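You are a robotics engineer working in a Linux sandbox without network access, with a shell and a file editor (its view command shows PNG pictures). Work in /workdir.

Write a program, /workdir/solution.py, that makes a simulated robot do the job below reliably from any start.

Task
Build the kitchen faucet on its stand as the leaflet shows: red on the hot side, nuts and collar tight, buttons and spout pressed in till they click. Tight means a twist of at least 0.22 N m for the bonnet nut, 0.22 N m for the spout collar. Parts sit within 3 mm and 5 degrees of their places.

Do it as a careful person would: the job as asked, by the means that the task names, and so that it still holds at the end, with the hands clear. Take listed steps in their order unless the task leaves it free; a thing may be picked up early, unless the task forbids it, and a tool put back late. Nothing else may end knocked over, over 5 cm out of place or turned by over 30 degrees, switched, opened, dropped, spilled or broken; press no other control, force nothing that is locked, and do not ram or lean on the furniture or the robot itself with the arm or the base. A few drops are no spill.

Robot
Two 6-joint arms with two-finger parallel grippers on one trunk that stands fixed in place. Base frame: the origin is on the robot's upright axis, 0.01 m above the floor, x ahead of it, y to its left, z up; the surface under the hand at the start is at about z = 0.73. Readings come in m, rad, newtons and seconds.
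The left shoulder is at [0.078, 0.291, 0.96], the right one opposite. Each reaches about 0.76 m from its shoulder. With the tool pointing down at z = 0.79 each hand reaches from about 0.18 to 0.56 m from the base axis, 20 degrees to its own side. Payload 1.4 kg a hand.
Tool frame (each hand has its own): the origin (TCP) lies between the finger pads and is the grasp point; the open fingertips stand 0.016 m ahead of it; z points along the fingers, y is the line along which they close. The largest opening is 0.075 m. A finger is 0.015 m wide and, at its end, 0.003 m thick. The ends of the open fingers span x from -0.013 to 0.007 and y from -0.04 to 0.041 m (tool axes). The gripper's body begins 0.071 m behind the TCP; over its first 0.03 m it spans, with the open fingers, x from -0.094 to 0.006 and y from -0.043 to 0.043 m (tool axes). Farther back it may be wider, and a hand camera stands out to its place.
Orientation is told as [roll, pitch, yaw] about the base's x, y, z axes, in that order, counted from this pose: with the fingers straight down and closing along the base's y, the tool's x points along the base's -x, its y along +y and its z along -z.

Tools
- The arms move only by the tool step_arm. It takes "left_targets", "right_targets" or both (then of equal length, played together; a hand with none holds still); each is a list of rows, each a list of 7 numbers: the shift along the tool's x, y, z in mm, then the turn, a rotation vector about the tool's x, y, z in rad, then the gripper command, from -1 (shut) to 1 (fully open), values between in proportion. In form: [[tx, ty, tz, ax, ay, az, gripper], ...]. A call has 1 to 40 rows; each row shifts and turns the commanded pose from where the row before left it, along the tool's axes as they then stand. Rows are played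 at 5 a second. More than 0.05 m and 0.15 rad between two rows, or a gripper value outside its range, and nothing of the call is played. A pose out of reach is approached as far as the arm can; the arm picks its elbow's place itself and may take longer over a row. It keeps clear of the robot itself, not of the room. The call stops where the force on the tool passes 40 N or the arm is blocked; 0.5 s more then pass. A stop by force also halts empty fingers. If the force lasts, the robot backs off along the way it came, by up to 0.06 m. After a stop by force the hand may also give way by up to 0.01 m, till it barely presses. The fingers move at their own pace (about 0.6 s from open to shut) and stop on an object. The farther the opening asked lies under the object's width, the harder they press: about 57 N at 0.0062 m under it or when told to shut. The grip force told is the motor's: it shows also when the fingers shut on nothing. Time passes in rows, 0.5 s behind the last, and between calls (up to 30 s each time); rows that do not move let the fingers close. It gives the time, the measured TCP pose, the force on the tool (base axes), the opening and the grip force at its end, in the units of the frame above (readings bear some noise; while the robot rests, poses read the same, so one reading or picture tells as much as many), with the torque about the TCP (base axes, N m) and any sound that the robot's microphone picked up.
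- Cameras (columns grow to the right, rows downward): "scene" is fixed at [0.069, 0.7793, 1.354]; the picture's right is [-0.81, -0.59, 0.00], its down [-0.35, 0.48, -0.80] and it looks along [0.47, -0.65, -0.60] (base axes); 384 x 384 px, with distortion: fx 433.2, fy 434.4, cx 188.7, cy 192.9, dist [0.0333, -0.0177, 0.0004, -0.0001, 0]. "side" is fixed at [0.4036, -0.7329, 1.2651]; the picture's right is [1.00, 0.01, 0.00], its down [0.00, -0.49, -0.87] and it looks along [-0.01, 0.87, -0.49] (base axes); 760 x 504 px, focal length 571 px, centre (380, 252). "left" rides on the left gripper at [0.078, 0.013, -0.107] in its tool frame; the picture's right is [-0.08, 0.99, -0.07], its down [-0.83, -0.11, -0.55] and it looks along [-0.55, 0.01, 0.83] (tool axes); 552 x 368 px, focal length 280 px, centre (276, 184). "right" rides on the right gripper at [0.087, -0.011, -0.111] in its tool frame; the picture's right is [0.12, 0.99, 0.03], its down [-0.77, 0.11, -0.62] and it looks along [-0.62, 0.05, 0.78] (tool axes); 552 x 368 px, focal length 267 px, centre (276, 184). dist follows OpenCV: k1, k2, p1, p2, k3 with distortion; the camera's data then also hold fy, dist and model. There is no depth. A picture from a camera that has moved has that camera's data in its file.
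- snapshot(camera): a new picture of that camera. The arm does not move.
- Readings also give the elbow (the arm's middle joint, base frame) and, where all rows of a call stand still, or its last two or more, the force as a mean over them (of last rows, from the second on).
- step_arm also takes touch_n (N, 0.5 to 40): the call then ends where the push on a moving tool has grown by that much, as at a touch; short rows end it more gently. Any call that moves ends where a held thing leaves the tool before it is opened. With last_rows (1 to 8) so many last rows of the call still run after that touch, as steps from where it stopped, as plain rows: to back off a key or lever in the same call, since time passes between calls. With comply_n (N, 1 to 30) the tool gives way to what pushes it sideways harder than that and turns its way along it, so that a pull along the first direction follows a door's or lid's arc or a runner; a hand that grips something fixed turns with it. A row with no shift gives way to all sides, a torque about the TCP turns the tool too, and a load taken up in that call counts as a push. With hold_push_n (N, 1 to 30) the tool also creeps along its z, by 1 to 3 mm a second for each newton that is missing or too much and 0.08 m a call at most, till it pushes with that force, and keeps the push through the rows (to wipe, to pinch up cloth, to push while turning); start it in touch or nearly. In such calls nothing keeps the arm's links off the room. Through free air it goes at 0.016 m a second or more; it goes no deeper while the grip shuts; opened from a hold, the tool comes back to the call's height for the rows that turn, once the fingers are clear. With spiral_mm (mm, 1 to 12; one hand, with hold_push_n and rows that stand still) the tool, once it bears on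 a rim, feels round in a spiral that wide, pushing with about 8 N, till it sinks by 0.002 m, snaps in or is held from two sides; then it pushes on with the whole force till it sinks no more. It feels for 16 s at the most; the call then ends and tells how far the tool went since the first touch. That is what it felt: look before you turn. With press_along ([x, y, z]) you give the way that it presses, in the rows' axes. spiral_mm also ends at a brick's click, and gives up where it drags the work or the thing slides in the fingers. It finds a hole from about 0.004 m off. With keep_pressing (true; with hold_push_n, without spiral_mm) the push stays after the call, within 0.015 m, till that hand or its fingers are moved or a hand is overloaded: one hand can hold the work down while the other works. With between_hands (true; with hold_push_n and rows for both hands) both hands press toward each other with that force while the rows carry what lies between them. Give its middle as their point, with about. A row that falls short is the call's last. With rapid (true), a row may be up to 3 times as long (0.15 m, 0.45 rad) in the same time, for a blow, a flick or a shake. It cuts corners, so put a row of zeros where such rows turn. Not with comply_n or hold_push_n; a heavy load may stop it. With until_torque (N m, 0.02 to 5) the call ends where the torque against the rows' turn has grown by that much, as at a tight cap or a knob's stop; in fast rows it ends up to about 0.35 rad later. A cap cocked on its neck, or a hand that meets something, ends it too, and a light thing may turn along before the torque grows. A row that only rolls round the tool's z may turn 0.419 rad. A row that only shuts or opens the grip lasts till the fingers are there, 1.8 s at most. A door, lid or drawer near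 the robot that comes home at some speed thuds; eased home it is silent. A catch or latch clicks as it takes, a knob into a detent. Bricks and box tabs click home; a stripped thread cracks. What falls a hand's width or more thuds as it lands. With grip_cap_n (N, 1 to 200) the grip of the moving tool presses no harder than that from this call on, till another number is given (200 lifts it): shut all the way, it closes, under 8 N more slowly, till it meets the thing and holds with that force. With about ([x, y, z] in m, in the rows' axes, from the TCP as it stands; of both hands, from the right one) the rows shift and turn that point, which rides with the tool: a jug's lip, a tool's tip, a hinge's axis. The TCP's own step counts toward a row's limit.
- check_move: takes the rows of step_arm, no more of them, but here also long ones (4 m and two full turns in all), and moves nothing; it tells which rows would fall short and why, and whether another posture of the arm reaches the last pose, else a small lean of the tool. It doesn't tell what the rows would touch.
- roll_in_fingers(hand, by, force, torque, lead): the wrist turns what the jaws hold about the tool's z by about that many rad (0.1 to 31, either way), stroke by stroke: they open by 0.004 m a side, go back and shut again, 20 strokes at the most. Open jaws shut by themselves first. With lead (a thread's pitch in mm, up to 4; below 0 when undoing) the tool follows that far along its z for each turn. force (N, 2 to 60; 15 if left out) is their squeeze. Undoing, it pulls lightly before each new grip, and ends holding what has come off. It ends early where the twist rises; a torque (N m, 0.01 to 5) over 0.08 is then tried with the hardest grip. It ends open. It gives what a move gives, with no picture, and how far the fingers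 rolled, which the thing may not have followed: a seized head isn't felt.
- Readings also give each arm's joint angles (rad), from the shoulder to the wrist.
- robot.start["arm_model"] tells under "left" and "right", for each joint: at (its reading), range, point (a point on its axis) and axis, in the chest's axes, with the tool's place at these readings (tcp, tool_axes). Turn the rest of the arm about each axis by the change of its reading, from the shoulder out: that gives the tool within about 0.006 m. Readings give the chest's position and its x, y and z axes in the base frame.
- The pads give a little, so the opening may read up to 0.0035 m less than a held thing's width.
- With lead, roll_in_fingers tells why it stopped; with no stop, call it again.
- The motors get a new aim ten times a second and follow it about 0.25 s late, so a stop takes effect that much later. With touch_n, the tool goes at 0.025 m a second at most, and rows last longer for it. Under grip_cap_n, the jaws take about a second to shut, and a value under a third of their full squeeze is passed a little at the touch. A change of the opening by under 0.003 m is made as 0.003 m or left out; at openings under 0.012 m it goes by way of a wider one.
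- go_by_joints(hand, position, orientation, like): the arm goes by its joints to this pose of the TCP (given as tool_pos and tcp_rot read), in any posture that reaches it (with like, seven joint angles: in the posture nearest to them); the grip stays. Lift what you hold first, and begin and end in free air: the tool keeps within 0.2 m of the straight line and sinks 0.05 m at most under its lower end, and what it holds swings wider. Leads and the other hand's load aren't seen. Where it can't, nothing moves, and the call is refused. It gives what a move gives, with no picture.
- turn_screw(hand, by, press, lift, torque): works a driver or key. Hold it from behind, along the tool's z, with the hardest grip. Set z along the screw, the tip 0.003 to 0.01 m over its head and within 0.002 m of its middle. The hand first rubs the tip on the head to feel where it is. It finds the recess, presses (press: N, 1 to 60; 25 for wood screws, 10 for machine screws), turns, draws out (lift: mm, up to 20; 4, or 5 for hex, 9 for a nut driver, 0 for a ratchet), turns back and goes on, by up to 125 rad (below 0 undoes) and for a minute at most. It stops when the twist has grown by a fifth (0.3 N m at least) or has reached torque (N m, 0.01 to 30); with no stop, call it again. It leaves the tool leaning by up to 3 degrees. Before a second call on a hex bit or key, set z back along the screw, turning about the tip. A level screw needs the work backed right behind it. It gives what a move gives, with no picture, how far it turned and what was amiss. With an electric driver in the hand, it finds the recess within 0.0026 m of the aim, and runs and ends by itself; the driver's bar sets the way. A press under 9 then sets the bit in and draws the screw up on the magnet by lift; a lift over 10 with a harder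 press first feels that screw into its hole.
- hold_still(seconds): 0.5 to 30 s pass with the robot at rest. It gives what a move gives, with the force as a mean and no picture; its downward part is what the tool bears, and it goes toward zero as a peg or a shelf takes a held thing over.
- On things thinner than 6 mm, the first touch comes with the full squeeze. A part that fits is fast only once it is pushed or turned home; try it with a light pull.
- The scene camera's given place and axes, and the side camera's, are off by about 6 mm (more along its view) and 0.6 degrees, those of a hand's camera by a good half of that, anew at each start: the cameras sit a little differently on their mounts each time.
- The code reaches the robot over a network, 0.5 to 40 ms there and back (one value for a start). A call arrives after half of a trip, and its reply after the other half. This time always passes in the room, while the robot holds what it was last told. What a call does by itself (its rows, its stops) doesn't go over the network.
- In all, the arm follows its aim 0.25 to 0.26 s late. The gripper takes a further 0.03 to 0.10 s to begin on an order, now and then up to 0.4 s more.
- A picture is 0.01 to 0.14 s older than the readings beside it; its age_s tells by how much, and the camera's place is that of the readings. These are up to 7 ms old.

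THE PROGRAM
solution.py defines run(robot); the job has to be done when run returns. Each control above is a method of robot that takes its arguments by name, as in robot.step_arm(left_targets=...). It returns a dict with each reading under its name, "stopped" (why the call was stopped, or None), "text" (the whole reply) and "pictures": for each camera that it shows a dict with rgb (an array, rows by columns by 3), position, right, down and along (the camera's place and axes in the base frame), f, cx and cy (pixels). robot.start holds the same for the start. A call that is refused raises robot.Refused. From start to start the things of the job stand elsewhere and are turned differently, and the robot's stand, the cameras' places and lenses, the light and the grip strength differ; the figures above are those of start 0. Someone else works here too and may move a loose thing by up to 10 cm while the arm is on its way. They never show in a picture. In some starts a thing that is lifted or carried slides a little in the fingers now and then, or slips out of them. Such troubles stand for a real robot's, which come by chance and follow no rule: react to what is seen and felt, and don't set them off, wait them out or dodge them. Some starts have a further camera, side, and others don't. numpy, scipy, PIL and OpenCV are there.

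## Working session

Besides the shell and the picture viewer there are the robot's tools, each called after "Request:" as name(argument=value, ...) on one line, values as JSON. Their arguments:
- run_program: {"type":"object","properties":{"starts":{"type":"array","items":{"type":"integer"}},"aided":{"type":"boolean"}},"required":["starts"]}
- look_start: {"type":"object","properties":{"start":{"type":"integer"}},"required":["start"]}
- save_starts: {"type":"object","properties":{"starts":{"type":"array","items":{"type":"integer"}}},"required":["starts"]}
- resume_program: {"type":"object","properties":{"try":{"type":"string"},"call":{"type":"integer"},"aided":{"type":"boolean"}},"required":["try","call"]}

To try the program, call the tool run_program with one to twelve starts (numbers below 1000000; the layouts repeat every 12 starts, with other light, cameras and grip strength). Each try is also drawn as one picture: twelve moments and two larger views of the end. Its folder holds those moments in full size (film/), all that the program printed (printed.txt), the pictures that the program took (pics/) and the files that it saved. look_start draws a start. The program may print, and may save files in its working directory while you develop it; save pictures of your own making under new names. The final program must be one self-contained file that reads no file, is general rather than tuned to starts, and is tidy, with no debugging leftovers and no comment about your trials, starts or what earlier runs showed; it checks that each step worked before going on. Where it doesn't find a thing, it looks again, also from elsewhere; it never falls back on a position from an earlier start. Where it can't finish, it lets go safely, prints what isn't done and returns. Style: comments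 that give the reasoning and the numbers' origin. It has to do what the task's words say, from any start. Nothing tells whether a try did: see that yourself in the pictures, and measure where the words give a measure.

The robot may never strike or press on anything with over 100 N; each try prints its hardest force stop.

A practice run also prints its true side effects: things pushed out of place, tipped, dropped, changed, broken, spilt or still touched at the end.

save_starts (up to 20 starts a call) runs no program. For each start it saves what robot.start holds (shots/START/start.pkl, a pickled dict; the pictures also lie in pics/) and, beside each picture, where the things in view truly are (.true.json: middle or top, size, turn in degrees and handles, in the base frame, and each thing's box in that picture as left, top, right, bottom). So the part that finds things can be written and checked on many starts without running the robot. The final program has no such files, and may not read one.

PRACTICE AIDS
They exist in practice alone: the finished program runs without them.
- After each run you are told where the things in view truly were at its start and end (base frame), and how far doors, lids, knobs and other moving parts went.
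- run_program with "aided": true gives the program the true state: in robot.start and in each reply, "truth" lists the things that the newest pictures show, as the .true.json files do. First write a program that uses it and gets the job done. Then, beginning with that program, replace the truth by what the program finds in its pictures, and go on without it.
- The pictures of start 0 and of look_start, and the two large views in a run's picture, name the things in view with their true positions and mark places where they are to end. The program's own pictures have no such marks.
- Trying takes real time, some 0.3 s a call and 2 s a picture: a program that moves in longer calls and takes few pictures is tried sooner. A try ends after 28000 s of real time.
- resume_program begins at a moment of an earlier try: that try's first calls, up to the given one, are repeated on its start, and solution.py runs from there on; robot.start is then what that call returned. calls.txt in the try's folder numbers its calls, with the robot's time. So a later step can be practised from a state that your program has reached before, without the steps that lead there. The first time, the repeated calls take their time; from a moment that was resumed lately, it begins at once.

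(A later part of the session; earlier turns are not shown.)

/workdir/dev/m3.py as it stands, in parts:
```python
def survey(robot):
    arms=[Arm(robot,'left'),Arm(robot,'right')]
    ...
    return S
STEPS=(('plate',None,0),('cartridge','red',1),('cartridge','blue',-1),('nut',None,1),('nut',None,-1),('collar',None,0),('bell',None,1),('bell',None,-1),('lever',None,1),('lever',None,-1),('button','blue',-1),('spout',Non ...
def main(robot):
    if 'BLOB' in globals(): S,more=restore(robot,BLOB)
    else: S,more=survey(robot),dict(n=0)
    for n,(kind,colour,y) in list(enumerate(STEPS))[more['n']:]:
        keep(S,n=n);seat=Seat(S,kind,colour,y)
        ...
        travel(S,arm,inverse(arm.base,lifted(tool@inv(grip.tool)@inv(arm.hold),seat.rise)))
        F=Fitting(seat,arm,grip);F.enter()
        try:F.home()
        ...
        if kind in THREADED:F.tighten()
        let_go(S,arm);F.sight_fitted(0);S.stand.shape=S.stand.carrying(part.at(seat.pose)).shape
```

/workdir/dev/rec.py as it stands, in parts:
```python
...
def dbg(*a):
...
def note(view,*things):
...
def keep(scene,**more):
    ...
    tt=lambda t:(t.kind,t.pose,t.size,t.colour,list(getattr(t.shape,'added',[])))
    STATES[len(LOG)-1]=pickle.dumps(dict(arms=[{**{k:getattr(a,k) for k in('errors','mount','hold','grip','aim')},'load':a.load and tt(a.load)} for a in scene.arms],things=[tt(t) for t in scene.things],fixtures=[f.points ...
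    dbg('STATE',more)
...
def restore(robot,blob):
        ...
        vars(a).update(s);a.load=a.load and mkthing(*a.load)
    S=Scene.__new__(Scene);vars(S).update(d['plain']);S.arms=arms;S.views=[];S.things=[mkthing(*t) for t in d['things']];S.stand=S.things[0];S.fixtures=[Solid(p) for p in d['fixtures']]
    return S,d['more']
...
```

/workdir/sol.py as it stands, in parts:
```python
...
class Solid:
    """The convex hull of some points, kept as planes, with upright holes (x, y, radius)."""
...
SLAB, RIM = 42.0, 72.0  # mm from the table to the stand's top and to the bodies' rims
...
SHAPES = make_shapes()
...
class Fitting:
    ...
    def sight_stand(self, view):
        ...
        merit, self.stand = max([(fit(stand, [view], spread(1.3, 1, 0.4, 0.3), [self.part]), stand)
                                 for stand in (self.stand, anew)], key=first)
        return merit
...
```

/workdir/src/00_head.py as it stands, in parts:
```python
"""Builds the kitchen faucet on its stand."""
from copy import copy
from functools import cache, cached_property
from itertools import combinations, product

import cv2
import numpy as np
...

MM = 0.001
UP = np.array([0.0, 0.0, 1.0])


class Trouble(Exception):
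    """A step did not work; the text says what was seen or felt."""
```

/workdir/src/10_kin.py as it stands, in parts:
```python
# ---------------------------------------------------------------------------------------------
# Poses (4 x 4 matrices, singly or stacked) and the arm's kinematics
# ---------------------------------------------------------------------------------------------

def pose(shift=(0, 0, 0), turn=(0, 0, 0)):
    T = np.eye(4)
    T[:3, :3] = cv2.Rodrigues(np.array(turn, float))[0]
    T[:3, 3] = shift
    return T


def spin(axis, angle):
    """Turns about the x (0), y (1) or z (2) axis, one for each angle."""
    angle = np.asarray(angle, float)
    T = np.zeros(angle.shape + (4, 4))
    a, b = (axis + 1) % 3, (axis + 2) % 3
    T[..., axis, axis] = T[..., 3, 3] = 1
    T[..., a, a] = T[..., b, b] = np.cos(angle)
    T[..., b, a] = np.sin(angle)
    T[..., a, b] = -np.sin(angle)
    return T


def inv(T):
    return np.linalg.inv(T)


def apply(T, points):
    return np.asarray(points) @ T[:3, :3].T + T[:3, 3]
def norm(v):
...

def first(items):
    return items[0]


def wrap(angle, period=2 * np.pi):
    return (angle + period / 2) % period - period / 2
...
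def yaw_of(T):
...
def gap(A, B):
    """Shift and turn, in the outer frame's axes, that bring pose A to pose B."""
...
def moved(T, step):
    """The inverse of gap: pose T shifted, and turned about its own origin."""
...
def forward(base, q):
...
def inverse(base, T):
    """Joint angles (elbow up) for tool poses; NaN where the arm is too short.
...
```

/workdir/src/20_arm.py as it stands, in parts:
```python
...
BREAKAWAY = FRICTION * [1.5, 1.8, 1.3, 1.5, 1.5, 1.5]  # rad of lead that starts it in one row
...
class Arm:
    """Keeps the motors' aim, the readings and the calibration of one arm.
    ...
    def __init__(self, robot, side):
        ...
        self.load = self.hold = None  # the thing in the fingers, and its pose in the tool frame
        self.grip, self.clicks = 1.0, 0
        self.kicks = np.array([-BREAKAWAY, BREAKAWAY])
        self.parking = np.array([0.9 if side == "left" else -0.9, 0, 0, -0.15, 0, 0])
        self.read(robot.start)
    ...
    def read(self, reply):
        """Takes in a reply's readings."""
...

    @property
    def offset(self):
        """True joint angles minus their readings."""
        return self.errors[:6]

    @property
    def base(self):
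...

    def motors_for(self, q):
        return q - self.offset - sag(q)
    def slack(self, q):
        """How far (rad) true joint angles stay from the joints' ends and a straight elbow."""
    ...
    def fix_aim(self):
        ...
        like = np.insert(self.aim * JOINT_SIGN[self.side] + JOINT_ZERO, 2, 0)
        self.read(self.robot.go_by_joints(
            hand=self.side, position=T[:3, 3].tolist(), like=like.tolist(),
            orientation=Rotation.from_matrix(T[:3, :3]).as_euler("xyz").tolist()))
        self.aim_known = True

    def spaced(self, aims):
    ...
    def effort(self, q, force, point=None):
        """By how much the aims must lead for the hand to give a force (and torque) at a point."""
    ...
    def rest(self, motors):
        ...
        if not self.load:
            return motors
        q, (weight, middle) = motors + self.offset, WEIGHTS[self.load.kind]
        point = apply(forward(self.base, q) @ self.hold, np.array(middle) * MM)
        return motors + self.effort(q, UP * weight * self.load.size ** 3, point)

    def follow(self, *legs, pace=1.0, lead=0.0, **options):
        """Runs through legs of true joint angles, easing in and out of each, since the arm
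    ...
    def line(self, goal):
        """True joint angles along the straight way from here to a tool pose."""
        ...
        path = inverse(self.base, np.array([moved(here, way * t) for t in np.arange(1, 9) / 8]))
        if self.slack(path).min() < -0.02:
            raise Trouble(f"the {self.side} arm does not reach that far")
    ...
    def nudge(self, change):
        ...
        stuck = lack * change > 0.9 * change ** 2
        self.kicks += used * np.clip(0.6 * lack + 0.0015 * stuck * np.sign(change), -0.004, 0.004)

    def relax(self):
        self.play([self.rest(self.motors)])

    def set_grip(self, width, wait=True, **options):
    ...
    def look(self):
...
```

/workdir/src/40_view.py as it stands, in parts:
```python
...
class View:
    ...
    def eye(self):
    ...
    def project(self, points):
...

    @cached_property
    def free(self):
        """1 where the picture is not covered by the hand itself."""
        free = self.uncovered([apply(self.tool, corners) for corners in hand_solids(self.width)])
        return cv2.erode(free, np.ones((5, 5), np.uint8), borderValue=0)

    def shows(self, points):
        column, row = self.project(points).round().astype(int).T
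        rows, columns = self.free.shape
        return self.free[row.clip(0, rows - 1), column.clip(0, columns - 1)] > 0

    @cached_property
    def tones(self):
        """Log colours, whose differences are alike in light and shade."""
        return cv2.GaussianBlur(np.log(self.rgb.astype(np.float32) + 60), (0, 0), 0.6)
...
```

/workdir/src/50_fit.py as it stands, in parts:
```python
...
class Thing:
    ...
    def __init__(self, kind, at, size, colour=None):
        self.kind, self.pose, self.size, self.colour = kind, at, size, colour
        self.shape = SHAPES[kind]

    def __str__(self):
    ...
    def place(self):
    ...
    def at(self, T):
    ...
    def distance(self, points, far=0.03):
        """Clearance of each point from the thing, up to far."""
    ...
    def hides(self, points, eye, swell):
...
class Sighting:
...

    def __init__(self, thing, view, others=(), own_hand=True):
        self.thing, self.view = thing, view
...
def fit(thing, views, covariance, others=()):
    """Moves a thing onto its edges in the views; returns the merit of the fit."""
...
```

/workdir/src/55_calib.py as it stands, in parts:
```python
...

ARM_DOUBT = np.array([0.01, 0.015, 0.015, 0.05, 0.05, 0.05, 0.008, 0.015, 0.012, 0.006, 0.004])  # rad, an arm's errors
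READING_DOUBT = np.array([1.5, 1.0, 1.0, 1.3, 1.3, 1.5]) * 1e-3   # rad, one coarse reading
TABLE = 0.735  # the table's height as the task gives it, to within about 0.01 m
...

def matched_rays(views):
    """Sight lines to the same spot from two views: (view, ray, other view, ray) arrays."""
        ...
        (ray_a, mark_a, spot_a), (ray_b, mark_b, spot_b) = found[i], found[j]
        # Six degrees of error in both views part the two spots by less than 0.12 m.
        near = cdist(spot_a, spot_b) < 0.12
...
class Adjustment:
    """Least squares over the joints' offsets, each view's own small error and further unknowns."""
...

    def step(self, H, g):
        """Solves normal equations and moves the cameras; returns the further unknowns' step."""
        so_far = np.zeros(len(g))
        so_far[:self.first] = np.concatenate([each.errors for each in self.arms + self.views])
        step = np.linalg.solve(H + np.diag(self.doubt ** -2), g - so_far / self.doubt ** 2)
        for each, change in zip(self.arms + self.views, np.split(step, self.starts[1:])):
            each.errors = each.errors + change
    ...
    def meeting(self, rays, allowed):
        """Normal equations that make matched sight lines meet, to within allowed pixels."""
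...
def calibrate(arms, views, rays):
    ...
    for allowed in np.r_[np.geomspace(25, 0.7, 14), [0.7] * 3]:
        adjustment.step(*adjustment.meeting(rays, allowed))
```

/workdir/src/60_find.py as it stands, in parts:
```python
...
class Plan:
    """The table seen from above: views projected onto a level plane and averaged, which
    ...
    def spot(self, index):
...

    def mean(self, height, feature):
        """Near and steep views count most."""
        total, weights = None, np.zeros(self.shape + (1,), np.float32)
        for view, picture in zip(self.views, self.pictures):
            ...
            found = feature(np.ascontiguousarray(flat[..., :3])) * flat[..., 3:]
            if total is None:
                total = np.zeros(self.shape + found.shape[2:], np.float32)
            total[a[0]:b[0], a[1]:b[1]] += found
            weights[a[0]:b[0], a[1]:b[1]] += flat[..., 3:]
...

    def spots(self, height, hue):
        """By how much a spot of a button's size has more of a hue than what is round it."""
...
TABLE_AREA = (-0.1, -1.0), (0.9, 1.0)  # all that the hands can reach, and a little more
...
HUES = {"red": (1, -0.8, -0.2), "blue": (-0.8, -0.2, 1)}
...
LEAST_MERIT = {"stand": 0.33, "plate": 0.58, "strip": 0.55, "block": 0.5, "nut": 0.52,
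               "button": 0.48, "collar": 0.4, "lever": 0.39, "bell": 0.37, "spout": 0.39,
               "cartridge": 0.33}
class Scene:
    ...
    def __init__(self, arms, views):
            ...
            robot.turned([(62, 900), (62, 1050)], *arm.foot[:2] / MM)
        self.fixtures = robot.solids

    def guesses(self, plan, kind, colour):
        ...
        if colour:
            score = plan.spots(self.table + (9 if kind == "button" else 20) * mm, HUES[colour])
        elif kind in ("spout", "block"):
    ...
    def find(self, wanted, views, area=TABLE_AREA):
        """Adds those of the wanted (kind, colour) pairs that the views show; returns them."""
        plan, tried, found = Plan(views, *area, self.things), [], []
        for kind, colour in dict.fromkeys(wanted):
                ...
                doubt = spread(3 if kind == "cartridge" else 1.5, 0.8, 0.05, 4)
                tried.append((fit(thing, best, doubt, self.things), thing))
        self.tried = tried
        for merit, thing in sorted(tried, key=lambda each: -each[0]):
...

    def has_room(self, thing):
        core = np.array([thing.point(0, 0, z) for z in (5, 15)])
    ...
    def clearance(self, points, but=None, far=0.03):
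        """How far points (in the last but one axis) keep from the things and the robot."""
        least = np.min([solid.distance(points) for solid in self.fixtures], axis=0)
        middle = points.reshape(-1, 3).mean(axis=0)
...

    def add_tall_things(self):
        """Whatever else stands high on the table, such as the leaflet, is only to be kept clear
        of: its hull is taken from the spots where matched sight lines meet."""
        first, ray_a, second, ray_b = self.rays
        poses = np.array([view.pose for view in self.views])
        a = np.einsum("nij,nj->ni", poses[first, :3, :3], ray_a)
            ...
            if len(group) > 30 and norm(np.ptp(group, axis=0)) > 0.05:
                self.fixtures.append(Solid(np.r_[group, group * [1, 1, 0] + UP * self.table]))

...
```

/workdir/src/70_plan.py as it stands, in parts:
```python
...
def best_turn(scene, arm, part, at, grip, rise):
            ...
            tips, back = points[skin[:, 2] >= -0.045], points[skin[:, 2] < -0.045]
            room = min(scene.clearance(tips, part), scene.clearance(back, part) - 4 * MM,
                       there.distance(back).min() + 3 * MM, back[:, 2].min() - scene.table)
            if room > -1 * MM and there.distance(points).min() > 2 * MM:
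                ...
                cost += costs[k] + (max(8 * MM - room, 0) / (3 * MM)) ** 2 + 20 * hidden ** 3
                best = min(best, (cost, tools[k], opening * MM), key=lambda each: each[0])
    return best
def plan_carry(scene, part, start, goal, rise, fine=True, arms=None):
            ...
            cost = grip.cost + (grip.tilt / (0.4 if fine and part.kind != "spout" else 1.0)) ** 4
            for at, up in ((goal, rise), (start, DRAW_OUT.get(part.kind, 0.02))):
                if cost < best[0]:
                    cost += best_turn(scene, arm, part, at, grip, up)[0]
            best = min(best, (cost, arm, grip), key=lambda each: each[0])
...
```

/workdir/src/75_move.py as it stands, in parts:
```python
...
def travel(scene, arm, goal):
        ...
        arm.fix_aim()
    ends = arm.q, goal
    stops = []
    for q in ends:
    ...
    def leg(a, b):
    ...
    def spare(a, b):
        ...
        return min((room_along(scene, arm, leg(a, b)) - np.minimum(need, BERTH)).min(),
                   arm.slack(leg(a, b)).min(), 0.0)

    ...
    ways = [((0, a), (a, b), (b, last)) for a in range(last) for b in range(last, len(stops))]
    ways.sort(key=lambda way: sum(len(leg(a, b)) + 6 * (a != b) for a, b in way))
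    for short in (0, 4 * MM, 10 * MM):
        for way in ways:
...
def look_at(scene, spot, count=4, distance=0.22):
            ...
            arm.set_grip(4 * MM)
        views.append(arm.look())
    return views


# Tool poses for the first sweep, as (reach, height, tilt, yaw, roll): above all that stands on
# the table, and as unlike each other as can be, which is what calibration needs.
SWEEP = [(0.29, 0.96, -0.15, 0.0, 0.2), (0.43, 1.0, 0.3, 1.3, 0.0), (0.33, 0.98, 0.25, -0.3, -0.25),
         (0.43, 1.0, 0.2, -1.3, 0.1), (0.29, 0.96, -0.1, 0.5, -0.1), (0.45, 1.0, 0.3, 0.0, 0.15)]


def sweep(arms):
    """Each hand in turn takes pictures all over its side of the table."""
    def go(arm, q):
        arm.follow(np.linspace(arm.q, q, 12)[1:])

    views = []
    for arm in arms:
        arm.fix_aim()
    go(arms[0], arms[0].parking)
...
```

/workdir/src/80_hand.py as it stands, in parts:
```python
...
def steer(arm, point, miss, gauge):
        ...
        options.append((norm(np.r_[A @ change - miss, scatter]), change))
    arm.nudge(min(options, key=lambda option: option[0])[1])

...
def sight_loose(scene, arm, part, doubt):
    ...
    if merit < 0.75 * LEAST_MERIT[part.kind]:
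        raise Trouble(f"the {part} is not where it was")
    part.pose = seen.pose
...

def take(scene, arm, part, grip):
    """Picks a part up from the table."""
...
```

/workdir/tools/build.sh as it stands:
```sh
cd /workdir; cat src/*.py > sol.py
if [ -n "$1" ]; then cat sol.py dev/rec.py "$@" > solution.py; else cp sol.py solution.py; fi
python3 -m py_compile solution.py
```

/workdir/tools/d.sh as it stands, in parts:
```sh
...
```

View /workdir/v/a.png

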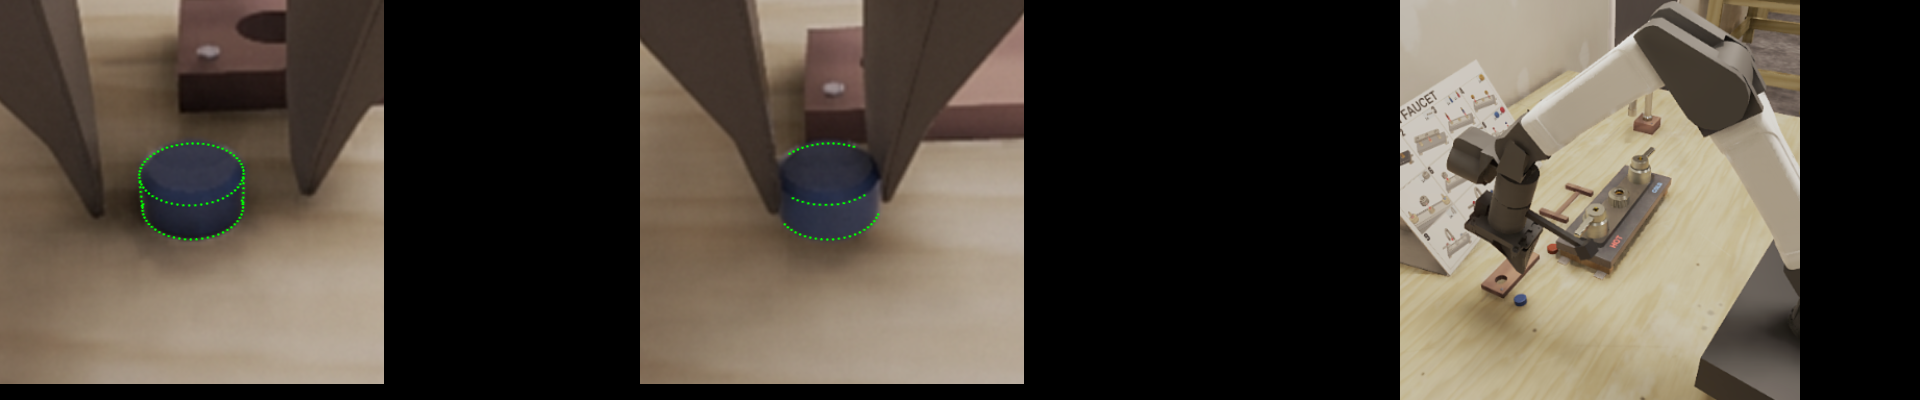

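```bash
cd /workdir
PYTHONPATH=tools python3 - <<'E'
from ed import *
import re,glob
sub('src/10_kin.py','def first(items):\n    return items[0]\n\n\n','')
sub('src/00_head.py','from itertools import combinations, product\n','from itertools import combinations, product\nfrom operator import itemgetter\n','MM = 0.001\n','MM = 0.001\nFIRST = itemgetter(0)\n')
for f in glob.glob('src/*.py'):
    s=open(f).read().replace('key=first','key=FIRST').replace('key=lambda each: each[0])','key=FIRST)').replace('key=lambda option: option[0]','key=FIRST');open(f,'w').write(s)
f='src/20_arm.py'
sub(f,'''        self.kicks = np.array([-BREAKAWAY, BREAKAWAY])
''','''        self.kicks, self.trim = np.array([-BREAKAWAY, BREAKAWAY]), np.zeros(6)
''','''        self.read(self.robot.go_by_joints(
            hand=self.side, position=T[:3, 3].tolist(), like=like.tolist(),
            orientation=Rotation.from_matrix(T[:3, :3]).as_euler("xyz").tolist()))
        self.aim_known = True
''','''        with suppress(self.robot.Refused):
            self.read(self.robot.go_by_joints(
                hand=self.side, position=T[:3, 3].tolist(), like=like.tolist(),
                orientation=Rotation.from_matrix(T[:3, :3]).as_euler("xyz").tolist()))
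            self.aim_known = True
''','''            return motors
''','''            return motors + self.trim
''','return motors + self.effort(q, UP','return motors + self.trim + self.effort(q, UP',
'''        if self.slack(path).min() < -0.02:''','''        if self.slack(path).min() < min(self.slack(self.q), 0) - 0.02:''',
'''-0.004, 0.004)
''','''-0.004, 0.004)
        # Near a straight elbow the robot's own joint aims part from these; a joint that runs
        # off unasked shows by how much.
        self.trim += np.where((change == 0) & (np.abs(lack) > 0.008), lack.clip(-0.02, 0.02), 0)
''','''    def motors_for(self, q):''','''    @property
    def holds(self):
        """Whether the load is still in the fingers."""
        return bool(self.load) and abs(self.width - self.load_width) < 3 * MM

    def motors_for(self, q):''','''        self.grip, self.clicks = 1.0, 0''','''        self.grip, self.load_width, self.clicks = 1.0, 0.0, 0''')
sub('src/00_head.py','from copy import copy\n','from contextlib import suppress\nfrom copy import copy\n')

# ---- features per view, registration of later views
f='src/55_calib.py'
between(f,'def matched_rays','        # Six degrees','''def matched_rays(views, old=0):
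    """Sight lines to the same spot from two views, not both among the first old ones:
    (view, ray, other view, ray) arrays."""
    pairs = []
    for i, j in combinations([k for k, view in enumerate(views) if view.marks], 2):
        if j < old:
            continue
        (ray_a, mark_a, spot_a), (ray_b, mark_b, spot_b) = views[i].marks, views[j].marks
''')
sub(f,'''    def step(self, H, g):
        """Solves normal equations and moves the cameras; returns the further unknowns' step."""
        so_far = np.zeros(len(g))
''','''    def step(self, H, g, settled=0):
        """Solves normal equations for all but the first settled unknowns and moves the cameras;
        returns the further unknowns' step."""
        so_far, step = np.zeros((2, len(g)))
''','''        step = np.linalg.solve(H + np.diag(self.doubt ** -2), g - so_far / self.doubt ** 2)
''','''        H, g = H + np.diag(self.doubt ** -2), g - so_far / self.doubt ** 2
        step[settled:] = np.linalg.solve(H[settled:, settled:], g[settled:])
''','''        adjustment.step(*adjustment.meeting(rays, allowed))

''','''        adjustment.step(*adjustment.meeting(rays, allowed))


def register(arms, old, new):
    """Makes new views agree with calibrated ones."""
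    rays, adjustment = matched_rays(old + new, len(old)), Adjustment(arms, old + new)
    settled = adjustment.starts[len(arms) + len(old)]
    adjustment.doubt[settled:] *= 3
    for allowed in (8, 5, 3, 2, 1.3, 1, 0.7, 0.7):
        adjustment.step(*adjustment.meeting(rays, allowed), settled)

''','''ARM_DOUBT = np.array([0.01, 0.015, 0.015, 0.05, 0.05, 0.05, 0.008, 0.015, 0.012, 0.006, 0.004])  # rad, an arm's errors''','''ARM_DOUBT = np.array([10, 15, 15, 50, 50, 50, 8, 15, 12, 6, 4]) * 1e-3  # rad and m: Arm.errors''')
sub('src/40_view.py','''    @cached_property
    def tones(self):''','''    @cached_property
    def marks(self):
        """SIFT features: their sight lines, their looks and roughly where they meet the table."""
        keys, looks = cv2.SIFT_create(1200, contrastThreshold=0.008).detectAndCompute(
            cv2.cvtColor(self.rgb, cv2.COLOR_RGB2GRAY), self.free)
        if len(keys) < 20:
            return None
        rays = self.rays(np.array([k.pt for k in keys]) - 0.25)  # SIFT reports 1/4 px too much
        down = rays @ self.pose[:3, :3].T
        spots = self.eye + down * ((TABLE - self.eye[2]) / np.minimum(down[:, 2:], -0.15))
        return rays, np.sqrt(looks / looks.sum(axis=1, keepdims=True)), spots[:, :2]

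    @cached_property
    def tones(self):''')

f='src/60_find.py'
sub(f,'''        self.fixtures = robot.solids
''','''        self.robot, self.tall_things = robot.solids, []
        self.stand = self.bare = None
''','''        """Adds those of the wanted (kind, colour) pairs that the views show; returns them."""
        plan, tried, found = Plan(views, *area, self.things), [], []''','''        """Moves the wanted (kind, colour) pairs that the views show from that list to the
        known things. Returns the places worth another look: near misses, then blind spots."""
        plan, tried = Plan(views, *area, self.things), []''','''                tried.append((fit(thing, best, doubt, self.things), thing))''','''                tried.append((fit(thing, best, doubt, self.things) / LEAST_MERIT[kind], merit_rank, thing))'''.replace(', merit_rank',''),
'for solid in self.fixtures]','for solid in self.robot + self.tall_things]','self.fixtures.append(Solid(','self.tall_things.append(Solid(','def add_tall_things','def find_tall_things','''        first, ray_a, second, ray_b = self.rays
''','''        self.tall_things = []
        first, ray_a, second, ray_b = self.rays
''')
between(f,'        self.tried = tried','    def has_room','''        tried.sort(key=lambda each: -each[0] * LEAST_MERIT[each[1].kind])
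        for merit, thing in tried:
            if merit > 1 and thing.name in wanted and self.has_room(thing):
                dbg('  found', thing, f'{merit:.2f}', thing.place * 1000)
                wanted.remove(thing.name)
                self.things.append(thing)
        near_misses = [thing.place[:2] for merit, thing in tried
                       if merit > 0.75 and thing.name in wanted and self.has_room(thing)]
        spots = plan.spots_every(16).reshape(-1, 2)
        seen = ndimage.uniform_filter(plan.mean(self.table, np.sign)[1], 32)[::16, ::16].ravel()
        reach = cdist(spots, [arm.foot[:2] for arm in self.arms]).min(axis=1)
        order = np.argsort(seen + 0.1 * norm(spots - np.mean(area, axis=0)))
        return near_misses + list(spots[order][((reach < 0.7) & (spots[:, 0] > 0.19))[order]])

    def hot_side(self):
        """Reads the stand's labels by their colour and turns its frame so that they lie in
        front (-x). Returns the side (+1 or -1 along y) of the red one."""
        patch = np.array(list(product(range(37, 56), range(80, 124), [SLAB]))) * MM * self.size
        amounts = {}
        for x, y in product((-1, 1), repeat=2):
            points, found = apply(self.stand.pose, patch * [x, y, 1]), [np.zeros(2)]
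            for view in self.best_views(self.stand, self.views, 10):
                shown = view.shows(points) & ~np.any(
                    [thing.hides(points + UP * MM, view.eye, 0) for thing in self.things], axis=0)
                if shown.mean() > 0.7:
                    column, row = view.project(points[shown]).round().astype(int).T
                    hues = view.tones[row, column] @ np.transpose(list(HUES.values()))
                    found.append(np.percentile(hues, 92, axis=0) - np.median(hues, axis=0))
            amounts[x, y] = np.percentile(found, 75, axis=0)
        front, hot = max(amounts, key=lambda at: amounts[at][0] + amounts[at[0], -at[1]][1])
        dbg('labels', {k: (v * 100).round() for k, v in amounts.items()})
        self.stand.pose = self.stand.pose @ spin(2, np.pi * (front > 0))
        return -front * hot

    def find_bare_spots(self):
        """Spots on the table, each with its distance from all that is neither wood nor a known
        thing. Shadows change the wood's brightness, but hardly its hue."""
        plan = Plan(self.views, *TABLE_AREA, self.things, cell=4 * MM)
        tones, weights = plan.mean(self.table, lambda tones: tones)
        hues = np.diff(tones) * ((weights + 0.05) / (weights + 1e-6))[..., None]
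        wood = (norm(hues - np.median(hues[weights > 1], axis=0)) < 0.06) & (weights > 0.2)
        points = np.dstack([plan.spots_every(1), np.full(plan.shape, self.table + 0.012)])
        for thing in self.things:
            if thing.kind != "plate":  # which hides its rests
                wood |= thing.distance(points) < 0.015
        room = ndimage.distance_transform_edt(ndimage.median_filter(wood, 3)) * plan.cell
        self.wood = wood  # dbg(
        self.bare = np.dstack([points[..., :2], room])[::4, ::4].reshape(-1, 3)

''')
sub(f,'''    def mean(self, height, feature):''','''    def spots_every(self, step):
        return self.spot(np.dstack(np.indices(self.shape))[::step, ::step])

    def mean(self, height, feature):''','def spots(self, height, hue)','def patches(self, height, hue)','plan.spots(self.table','plan.patches(self.table',
'''        total, weights = None, np.zeros(self.shape + (1,), np.float32)''','''        weights = np.zeros(self.shape + (1,), np.float32)
        total = weights * feature(np.zeros((8, 8, 3), np.float32))[0, 0]''','''            if total is None:
                total = np.zeros(self.shape + found.shape[2:], np.float32)
''','')
sub('src/50_fit.py','''        self.shape = SHAPES[kind]
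''','''        self.shape, self.name = SHAPES[kind], (kind, colour)
''','others=(), own_hand=True','others=()')

f='src/75_move.py'
sub(f,'''                   arm.slack(leg(a, b)).min(), 0.0)''','''                   arm.slack(leg(a, b)).min() - min(arm.slack(ends[0]), 0), 0.0)''','''    ends = arm.q, goal
''','''    ends, arm.trim = (arm.q, goal), np.zeros(6)
''','''    ways.sort(key=lambda way: sum(len(leg(a, b)) + 6 * (a != b) for a, b in way))
''','''    # Someone may have moved a thing into the way, so a long one should lie high.
    low = forward(arm.base, np.array(stops))[:, 2, 3] < scene.table + 0.095
    low = 12 * low * (norm(np.diff(end_tips[:, :2], axis=0)) > 0.06)
    ways.sort(key=lambda way: sum(len(leg(a, b)) + 6 * (a != b) for a, b in way)
              + low[list(way[1])].sum())
''','''        views.append(arm.look())
    return views
''','''        views.append(arm.look())
    with suppress(Trouble):  # without common marks the readings have to do
        register(scene.arms, scene.views, views)
    return views


def search(scene, wanted, views, area, rounds):
    """Adds views of an area to the list till the wanted things are found there."""
    visited = [(9, 9)]
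    for left in range(rounds, -1, -1):
        spots = scene.find(wanted, views, area)
        spots = [spot for spot in spots if norm(np.array(visited) - spot).min() > 0.05]
        if not (wanted and left and spots):
            return
        dbg('SEARCH', wanted, spots[0] * 1000)
        visited.append(spots[0])
        views += look_at(scene, np.r_[spots[0], scene.table + 0.02], 3, 0.24)
''')

f='src/80_hand.py'
between(f,'def take(',None,'''def sight_grip(arm, others=()):
    """Finds out how the load really lies in the fingers."""
    view, part = arm.look(), arm.load
    part.pose = view.tool @ arm.hold
    merit = fit(part, [view], slipping(view.tool, part, 1.2, 0.7, 5), others)
    dbg('  held', f'{merit:.2f}', gap(arm.hold, inv(view.tool) @ part.pose) * 1000); note(view, part)
    arm.hold = inv(view.tool) @ part.pose


def grasp(scene, arm, part, grip):
    """Shuts the fingers on a part where it stands."""
    tool, opening = best_turn(scene, arm, part, part.pose, grip, DRAW_OUT.get(part.kind, 0.02))[1:]
    planned = inv(grip.tool)
    part.pose = tool @ planned
    arm.set_grip(opening, wait=False)
    travel(scene, arm, raised(arm, inverse(arm.base, tool), 0.045))
    sight_loose(scene, arm, part, 4)
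    arm.follow(arm.line(lifted(part.pose @ grip.tool, 0.02)))
    settle(arm, lifted(part.pose @ grip.tool, 0.02), gauge(2.5, 10, 2, 2), 4)
    arm.follow(arm.line(lifted(part.pose @ grip.tool, 3 * MM)))
    for _ in range(4):
        settle(arm, part.pose @ grip.tool, gauge(1.5, 1.5, 1.5, 1.5), 5)
        sight_loose(scene, arm, part, 2)
        miss = gap(arm.tool, part.pose @ grip.tool)
        dbg('  pick miss', miss * 1000)
        if within(gauge(2, 2, 2, 4), miss):
            break
    hold = inv(arm.tool) @ part.pose
    scene.lose(part)
    arm.set_grip(0, grip_cap_n=200)
    dbg('  width', arm.width, grip.width)
    if abs(arm.width - grip.width) > 5 * MM:
        raise Trouble(f"the fingers shut to {arm.width / MM:.0f} mm on the {part}")
    # The pads centre the part and set it square to themselves.
    arm.hold = moved(planned, gap(planned, hold) * [1, 0, 1, 0, 1, 0])
    arm.load, arm.load_width = part, arm.width


def carry(scene, arm, part, grip, goal, rise):
    """Picks a part up and holds it so far over a pose; returns the tool's pose down there."""
    grasp(scene, arm, part, grip)
    arm.follow(arm.line(lifted(arm.tool, DRAW_OUT.get(part.kind, 0.02))), pace=0.3)
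    sight_grip(arm)
    return hover(scene, arm, grip, goal, rise)


def hover(scene, arm, grip, goal, rise):
    tool = best_turn(scene, arm, arm.load, goal, grip, rise)[1]
    if tool is None:
        raise Trouble(f"the {arm.side} hand has no room there")
    tool = tool @ inv(grip.tool) @ inv(arm.hold)
    travel(scene, arm, inverse(arm.base, lifted(tool, rise)))
    return tool


def set_down(scene, arm, tool):
    """Lowers the load to a pose of the tool, and 5 mm more, by which the heights may be off."""
    part = arm.load
    arm.follow(arm.line(lifted(tool, 8 * MM)), pace=0.5)
    settle(arm, lifted(tool, 8 * MM), gauge(10, 6, 1.5, 5), 3)
    arm.follow(arm.line(lifted(arm.tool, tool[2, 3] - arm.tool[2, 3] - 5 * MM)), pace=0.1)
    part.pose = arm.tool @ arm.hold
    part.pose = pose([*part.place[:2], scene.table], UP * yaw_of(part.pose))
    let_go(arm)
    scene.things.append(part)


def let_go(arm, rise=0.04):
    """Opens the fingers and draws them up and away."""
    arm.load = None
    arm.relax()
    arm.set_grip(arm.width + 0.016)
    draw_up(arm, rise)


def draw_up(arm, rise):
    arm.follow([raised(arm, arm.q, h) for h in np.linspace(0, rise, 5)[1:]], pace=0.5)


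''')
sub(f,'''        raise Trouble(f"the {part} is not where it was")''','''        scene.lose(part)
        raise Trouble(f"the {part} is not where it was")''')
sub('src/60_find.py','''    def has_room(self''','''    def lose(self, thing):
        """Takes a thing from those whose place is known."""
        self.things.remove(thing)
        self.last_seen[thing.name] = thing.place[:2]

    def has_room(self''','self.stand = self.bare = None\n','self.stand = self.bare = None\n        self.last_seen = {}\n')
f='src/70_plan.py'
sub(f,'''            room = min(scene.clearance(tips, part), scene.clearance(back, part) - 4 * MM,
''','''            coming = back + np.array([0, 0.02, 0.04])[:, None, None] * UP
            room = min(scene.clearance(tips, part), scene.clearance(coming, part).min() - 4 * MM,
''','''            for at, up in ((goal, rise), (start, DRAW_OUT.get(part.kind, 0.02))):
                if cost < best[0]:
                    cost += best_turn(scene, arm, part, at, grip, up)[0]''','''            for at, up, weight in ((goal, rise, 2 if fine else 0.5),
                                   (start, DRAW_OUT.get(part.kind, 0.02), 1)):
                if cost < best[0]:
                    cost += weight * best_turn(scene, arm, part, at, grip, up)[0]''')
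open('src/90_job.py','w').write('''
# ---------------------------------------------------------------------------------------------
# The job
# ---------------------------------------------------------------------------------------------

# The leaflet's steps as (kind, colour, side), with +1 for the hot side.
STEPS = [("plate", None, 0), ("cartridge", "red", 1), ("cartridge", "blue", -1),
         ("nut", None, 1), ("nut", None, -1), ("collar", None, 0),
         ("bell", None, 1), ("bell", None, -1), ("lever", None, 1), ("lever", None, -1),
         ("button", "red", 1), ("button", "blue", -1), ("spout", None, 0)]


def survey(arms):
    """Calibrates the arms and finds all things, the large ones first, which make the
    calibration good enough for the small ones."""
    scene = Scene(arms, sweep(arms))
    large = [(kind, None) for kind in ("plate", "strip", "block")]
    for wanted, rounds in (([("stand", None)], 6), (large, 1), ([s[:2] for s in STEPS[1:]], 7)):
        scene.find_tall_things()
        search(scene, wanted, scene.views, TABLE_AREA, rounds)
        if not scene.things:
            raise Trouble("the stand is not to be seen")
        scene.adjust(seek=() if scene.stand else (4, 2))
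        scene.stand = scene.things[0]
    scene.find_tall_things()
    scene.find_bare_spots()
    return scene
''')
sub('dev/rec.py',"fixtures=[f.points for f in scene.fixtures]","robot=[f.points for f in scene.robot],tall=[f.points for f in scene.tall_things],bare=scene.bare[scene.bare[:,2]>.02].astype('f2'),last=scene.last_seen","S.fixtures=[Solid(p) for p in d['fixtures']]","S.robot=[Solid(p) for p in d.get('robot') or d['fixtures']];S.tall_things=[Solid(p) for p in d.get('tall',[])];S.bare=d.get('bare',np.zeros((0,3))).astype(float);S.last_seen=d.get('last',{})")
open('dev/m6.py','w').write('''def main(robot):
    S=survey([Arm(robot,'left'),Arm(robot,'right')]);h=S.hot_side();keep(S,n=0,hot=h);dbg('SURVEY',len(S.things),h,round(S.size,3),len(S.tall_things))
    t,w=Plan(S.views,*TABLE_AREA,S.things,cell=4*MM).mean(S.table,lambda t:t);np.savez('wood',wood=S.wood,t=t*((w+.05)/(w+1e-6))[...,None],w=w)
''')
f='dev/m3.py'
between(f,'def survey','STEPS=','')
between(f,'        take(S','        F=Fitting','        carry(S,arm,part,grip,seat.pose,seat.rise)\n')
sub(f,'let_go(S,arm)','let_go(arm)',"('button','blue',-1),('spout',None,0),('button','red',1)","('button','red',1),('spout',None,0),('button','blue',-1)")
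E
tools/resume.sh 020_start0 375 dev/m3.py
```

```text
(no output)
```

Request:
resume_program(try="020_start0", call=557, aided=true)

```text
start 0: the program ran to its end; ended at 1118 s after 5 calls; force stops 0; side effects: none; picture: runs/025_start0/film.png
truly, at the start (base frame, m): deck plate middle [0.591, 0.14, 0.748], turned -79.0 degrees; hot cartridge middle [0.318, 0.411, 0.761], turned 73.0 degrees; trim bell middle [0.548, -0.078, 0.747], turned -118.0 degrees; faucet lever middle [0.342, 0.079, 0.738], turned 149.0 degrees; cold cartridge middle [0.525, 0.473, 0.761], turned -48.0 degrees; trim bell middle [0.397, -0.263, 0.747], turned 13.0 degrees; faucet lever middle [0.37, -0.053, 0.738], turned 108.0 degrees; bonnet nut middle [0.229, 0.372, 0.739], turned -168.0 degrees; hot button middle [0.532, 0.294, 0.736], turned -15.0 degrees; bonnet nut middle [0.386, 0.131, 0.739], turned -21.0 degrees; cold button middle [0.486, 0.432, 0.736], turned -110.0 degrees; spout collar middle [0.408, 0.36, 0.743], turned -81.0 degrees; gooseneck spout middle [0.637, -0.205, 0.821], turned -173.0 degrees
truly, at the end (base frame, m): deck plate middle [0.475, 0.143, 0.778], turned -82.0 degrees; hot cartridge middle [0.463, 0.242, 0.808], turned 96.0 degrees; trim bell middle [0.464, 0.242, 0.8], turned -96.0 degrees; faucet lever middle [0.342, 0.079, 0.738], turned 149.0 degrees; cold cartridge middle [0.489, 0.042, 0.808], turned -82.0 degrees; trim bell middle [0.397, -0.263, 0.747], turned 13.0 degrees; faucet lever middle [0.37, -0.053, 0.738], turned 108.0 degrees; hot button middle [0.532, 0.294, 0.736], turned -15.0 degrees; bonnet nut middle [0.489, 0.042, 0.798], turned -80.0 degrees; cold button middle [0.486, 0.432, 0.736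], turned -110.0 degrees; spout collar middle [0.476, 0.142, 0.797], turned -143.0 degrees; gooseneck spout middle [0.637, -0.205, 0.821], turned -173.0 degrees
search() missing 3 required positional arguments: 'views', 'area', and 'rounds'
```

```bash
cd /workdir && tools/d.sh $(ls runs | tail -1) | awk '/button|TB/{f=1} f'; tools/build.sh dev/m6.py
```

```text
(no output)
```

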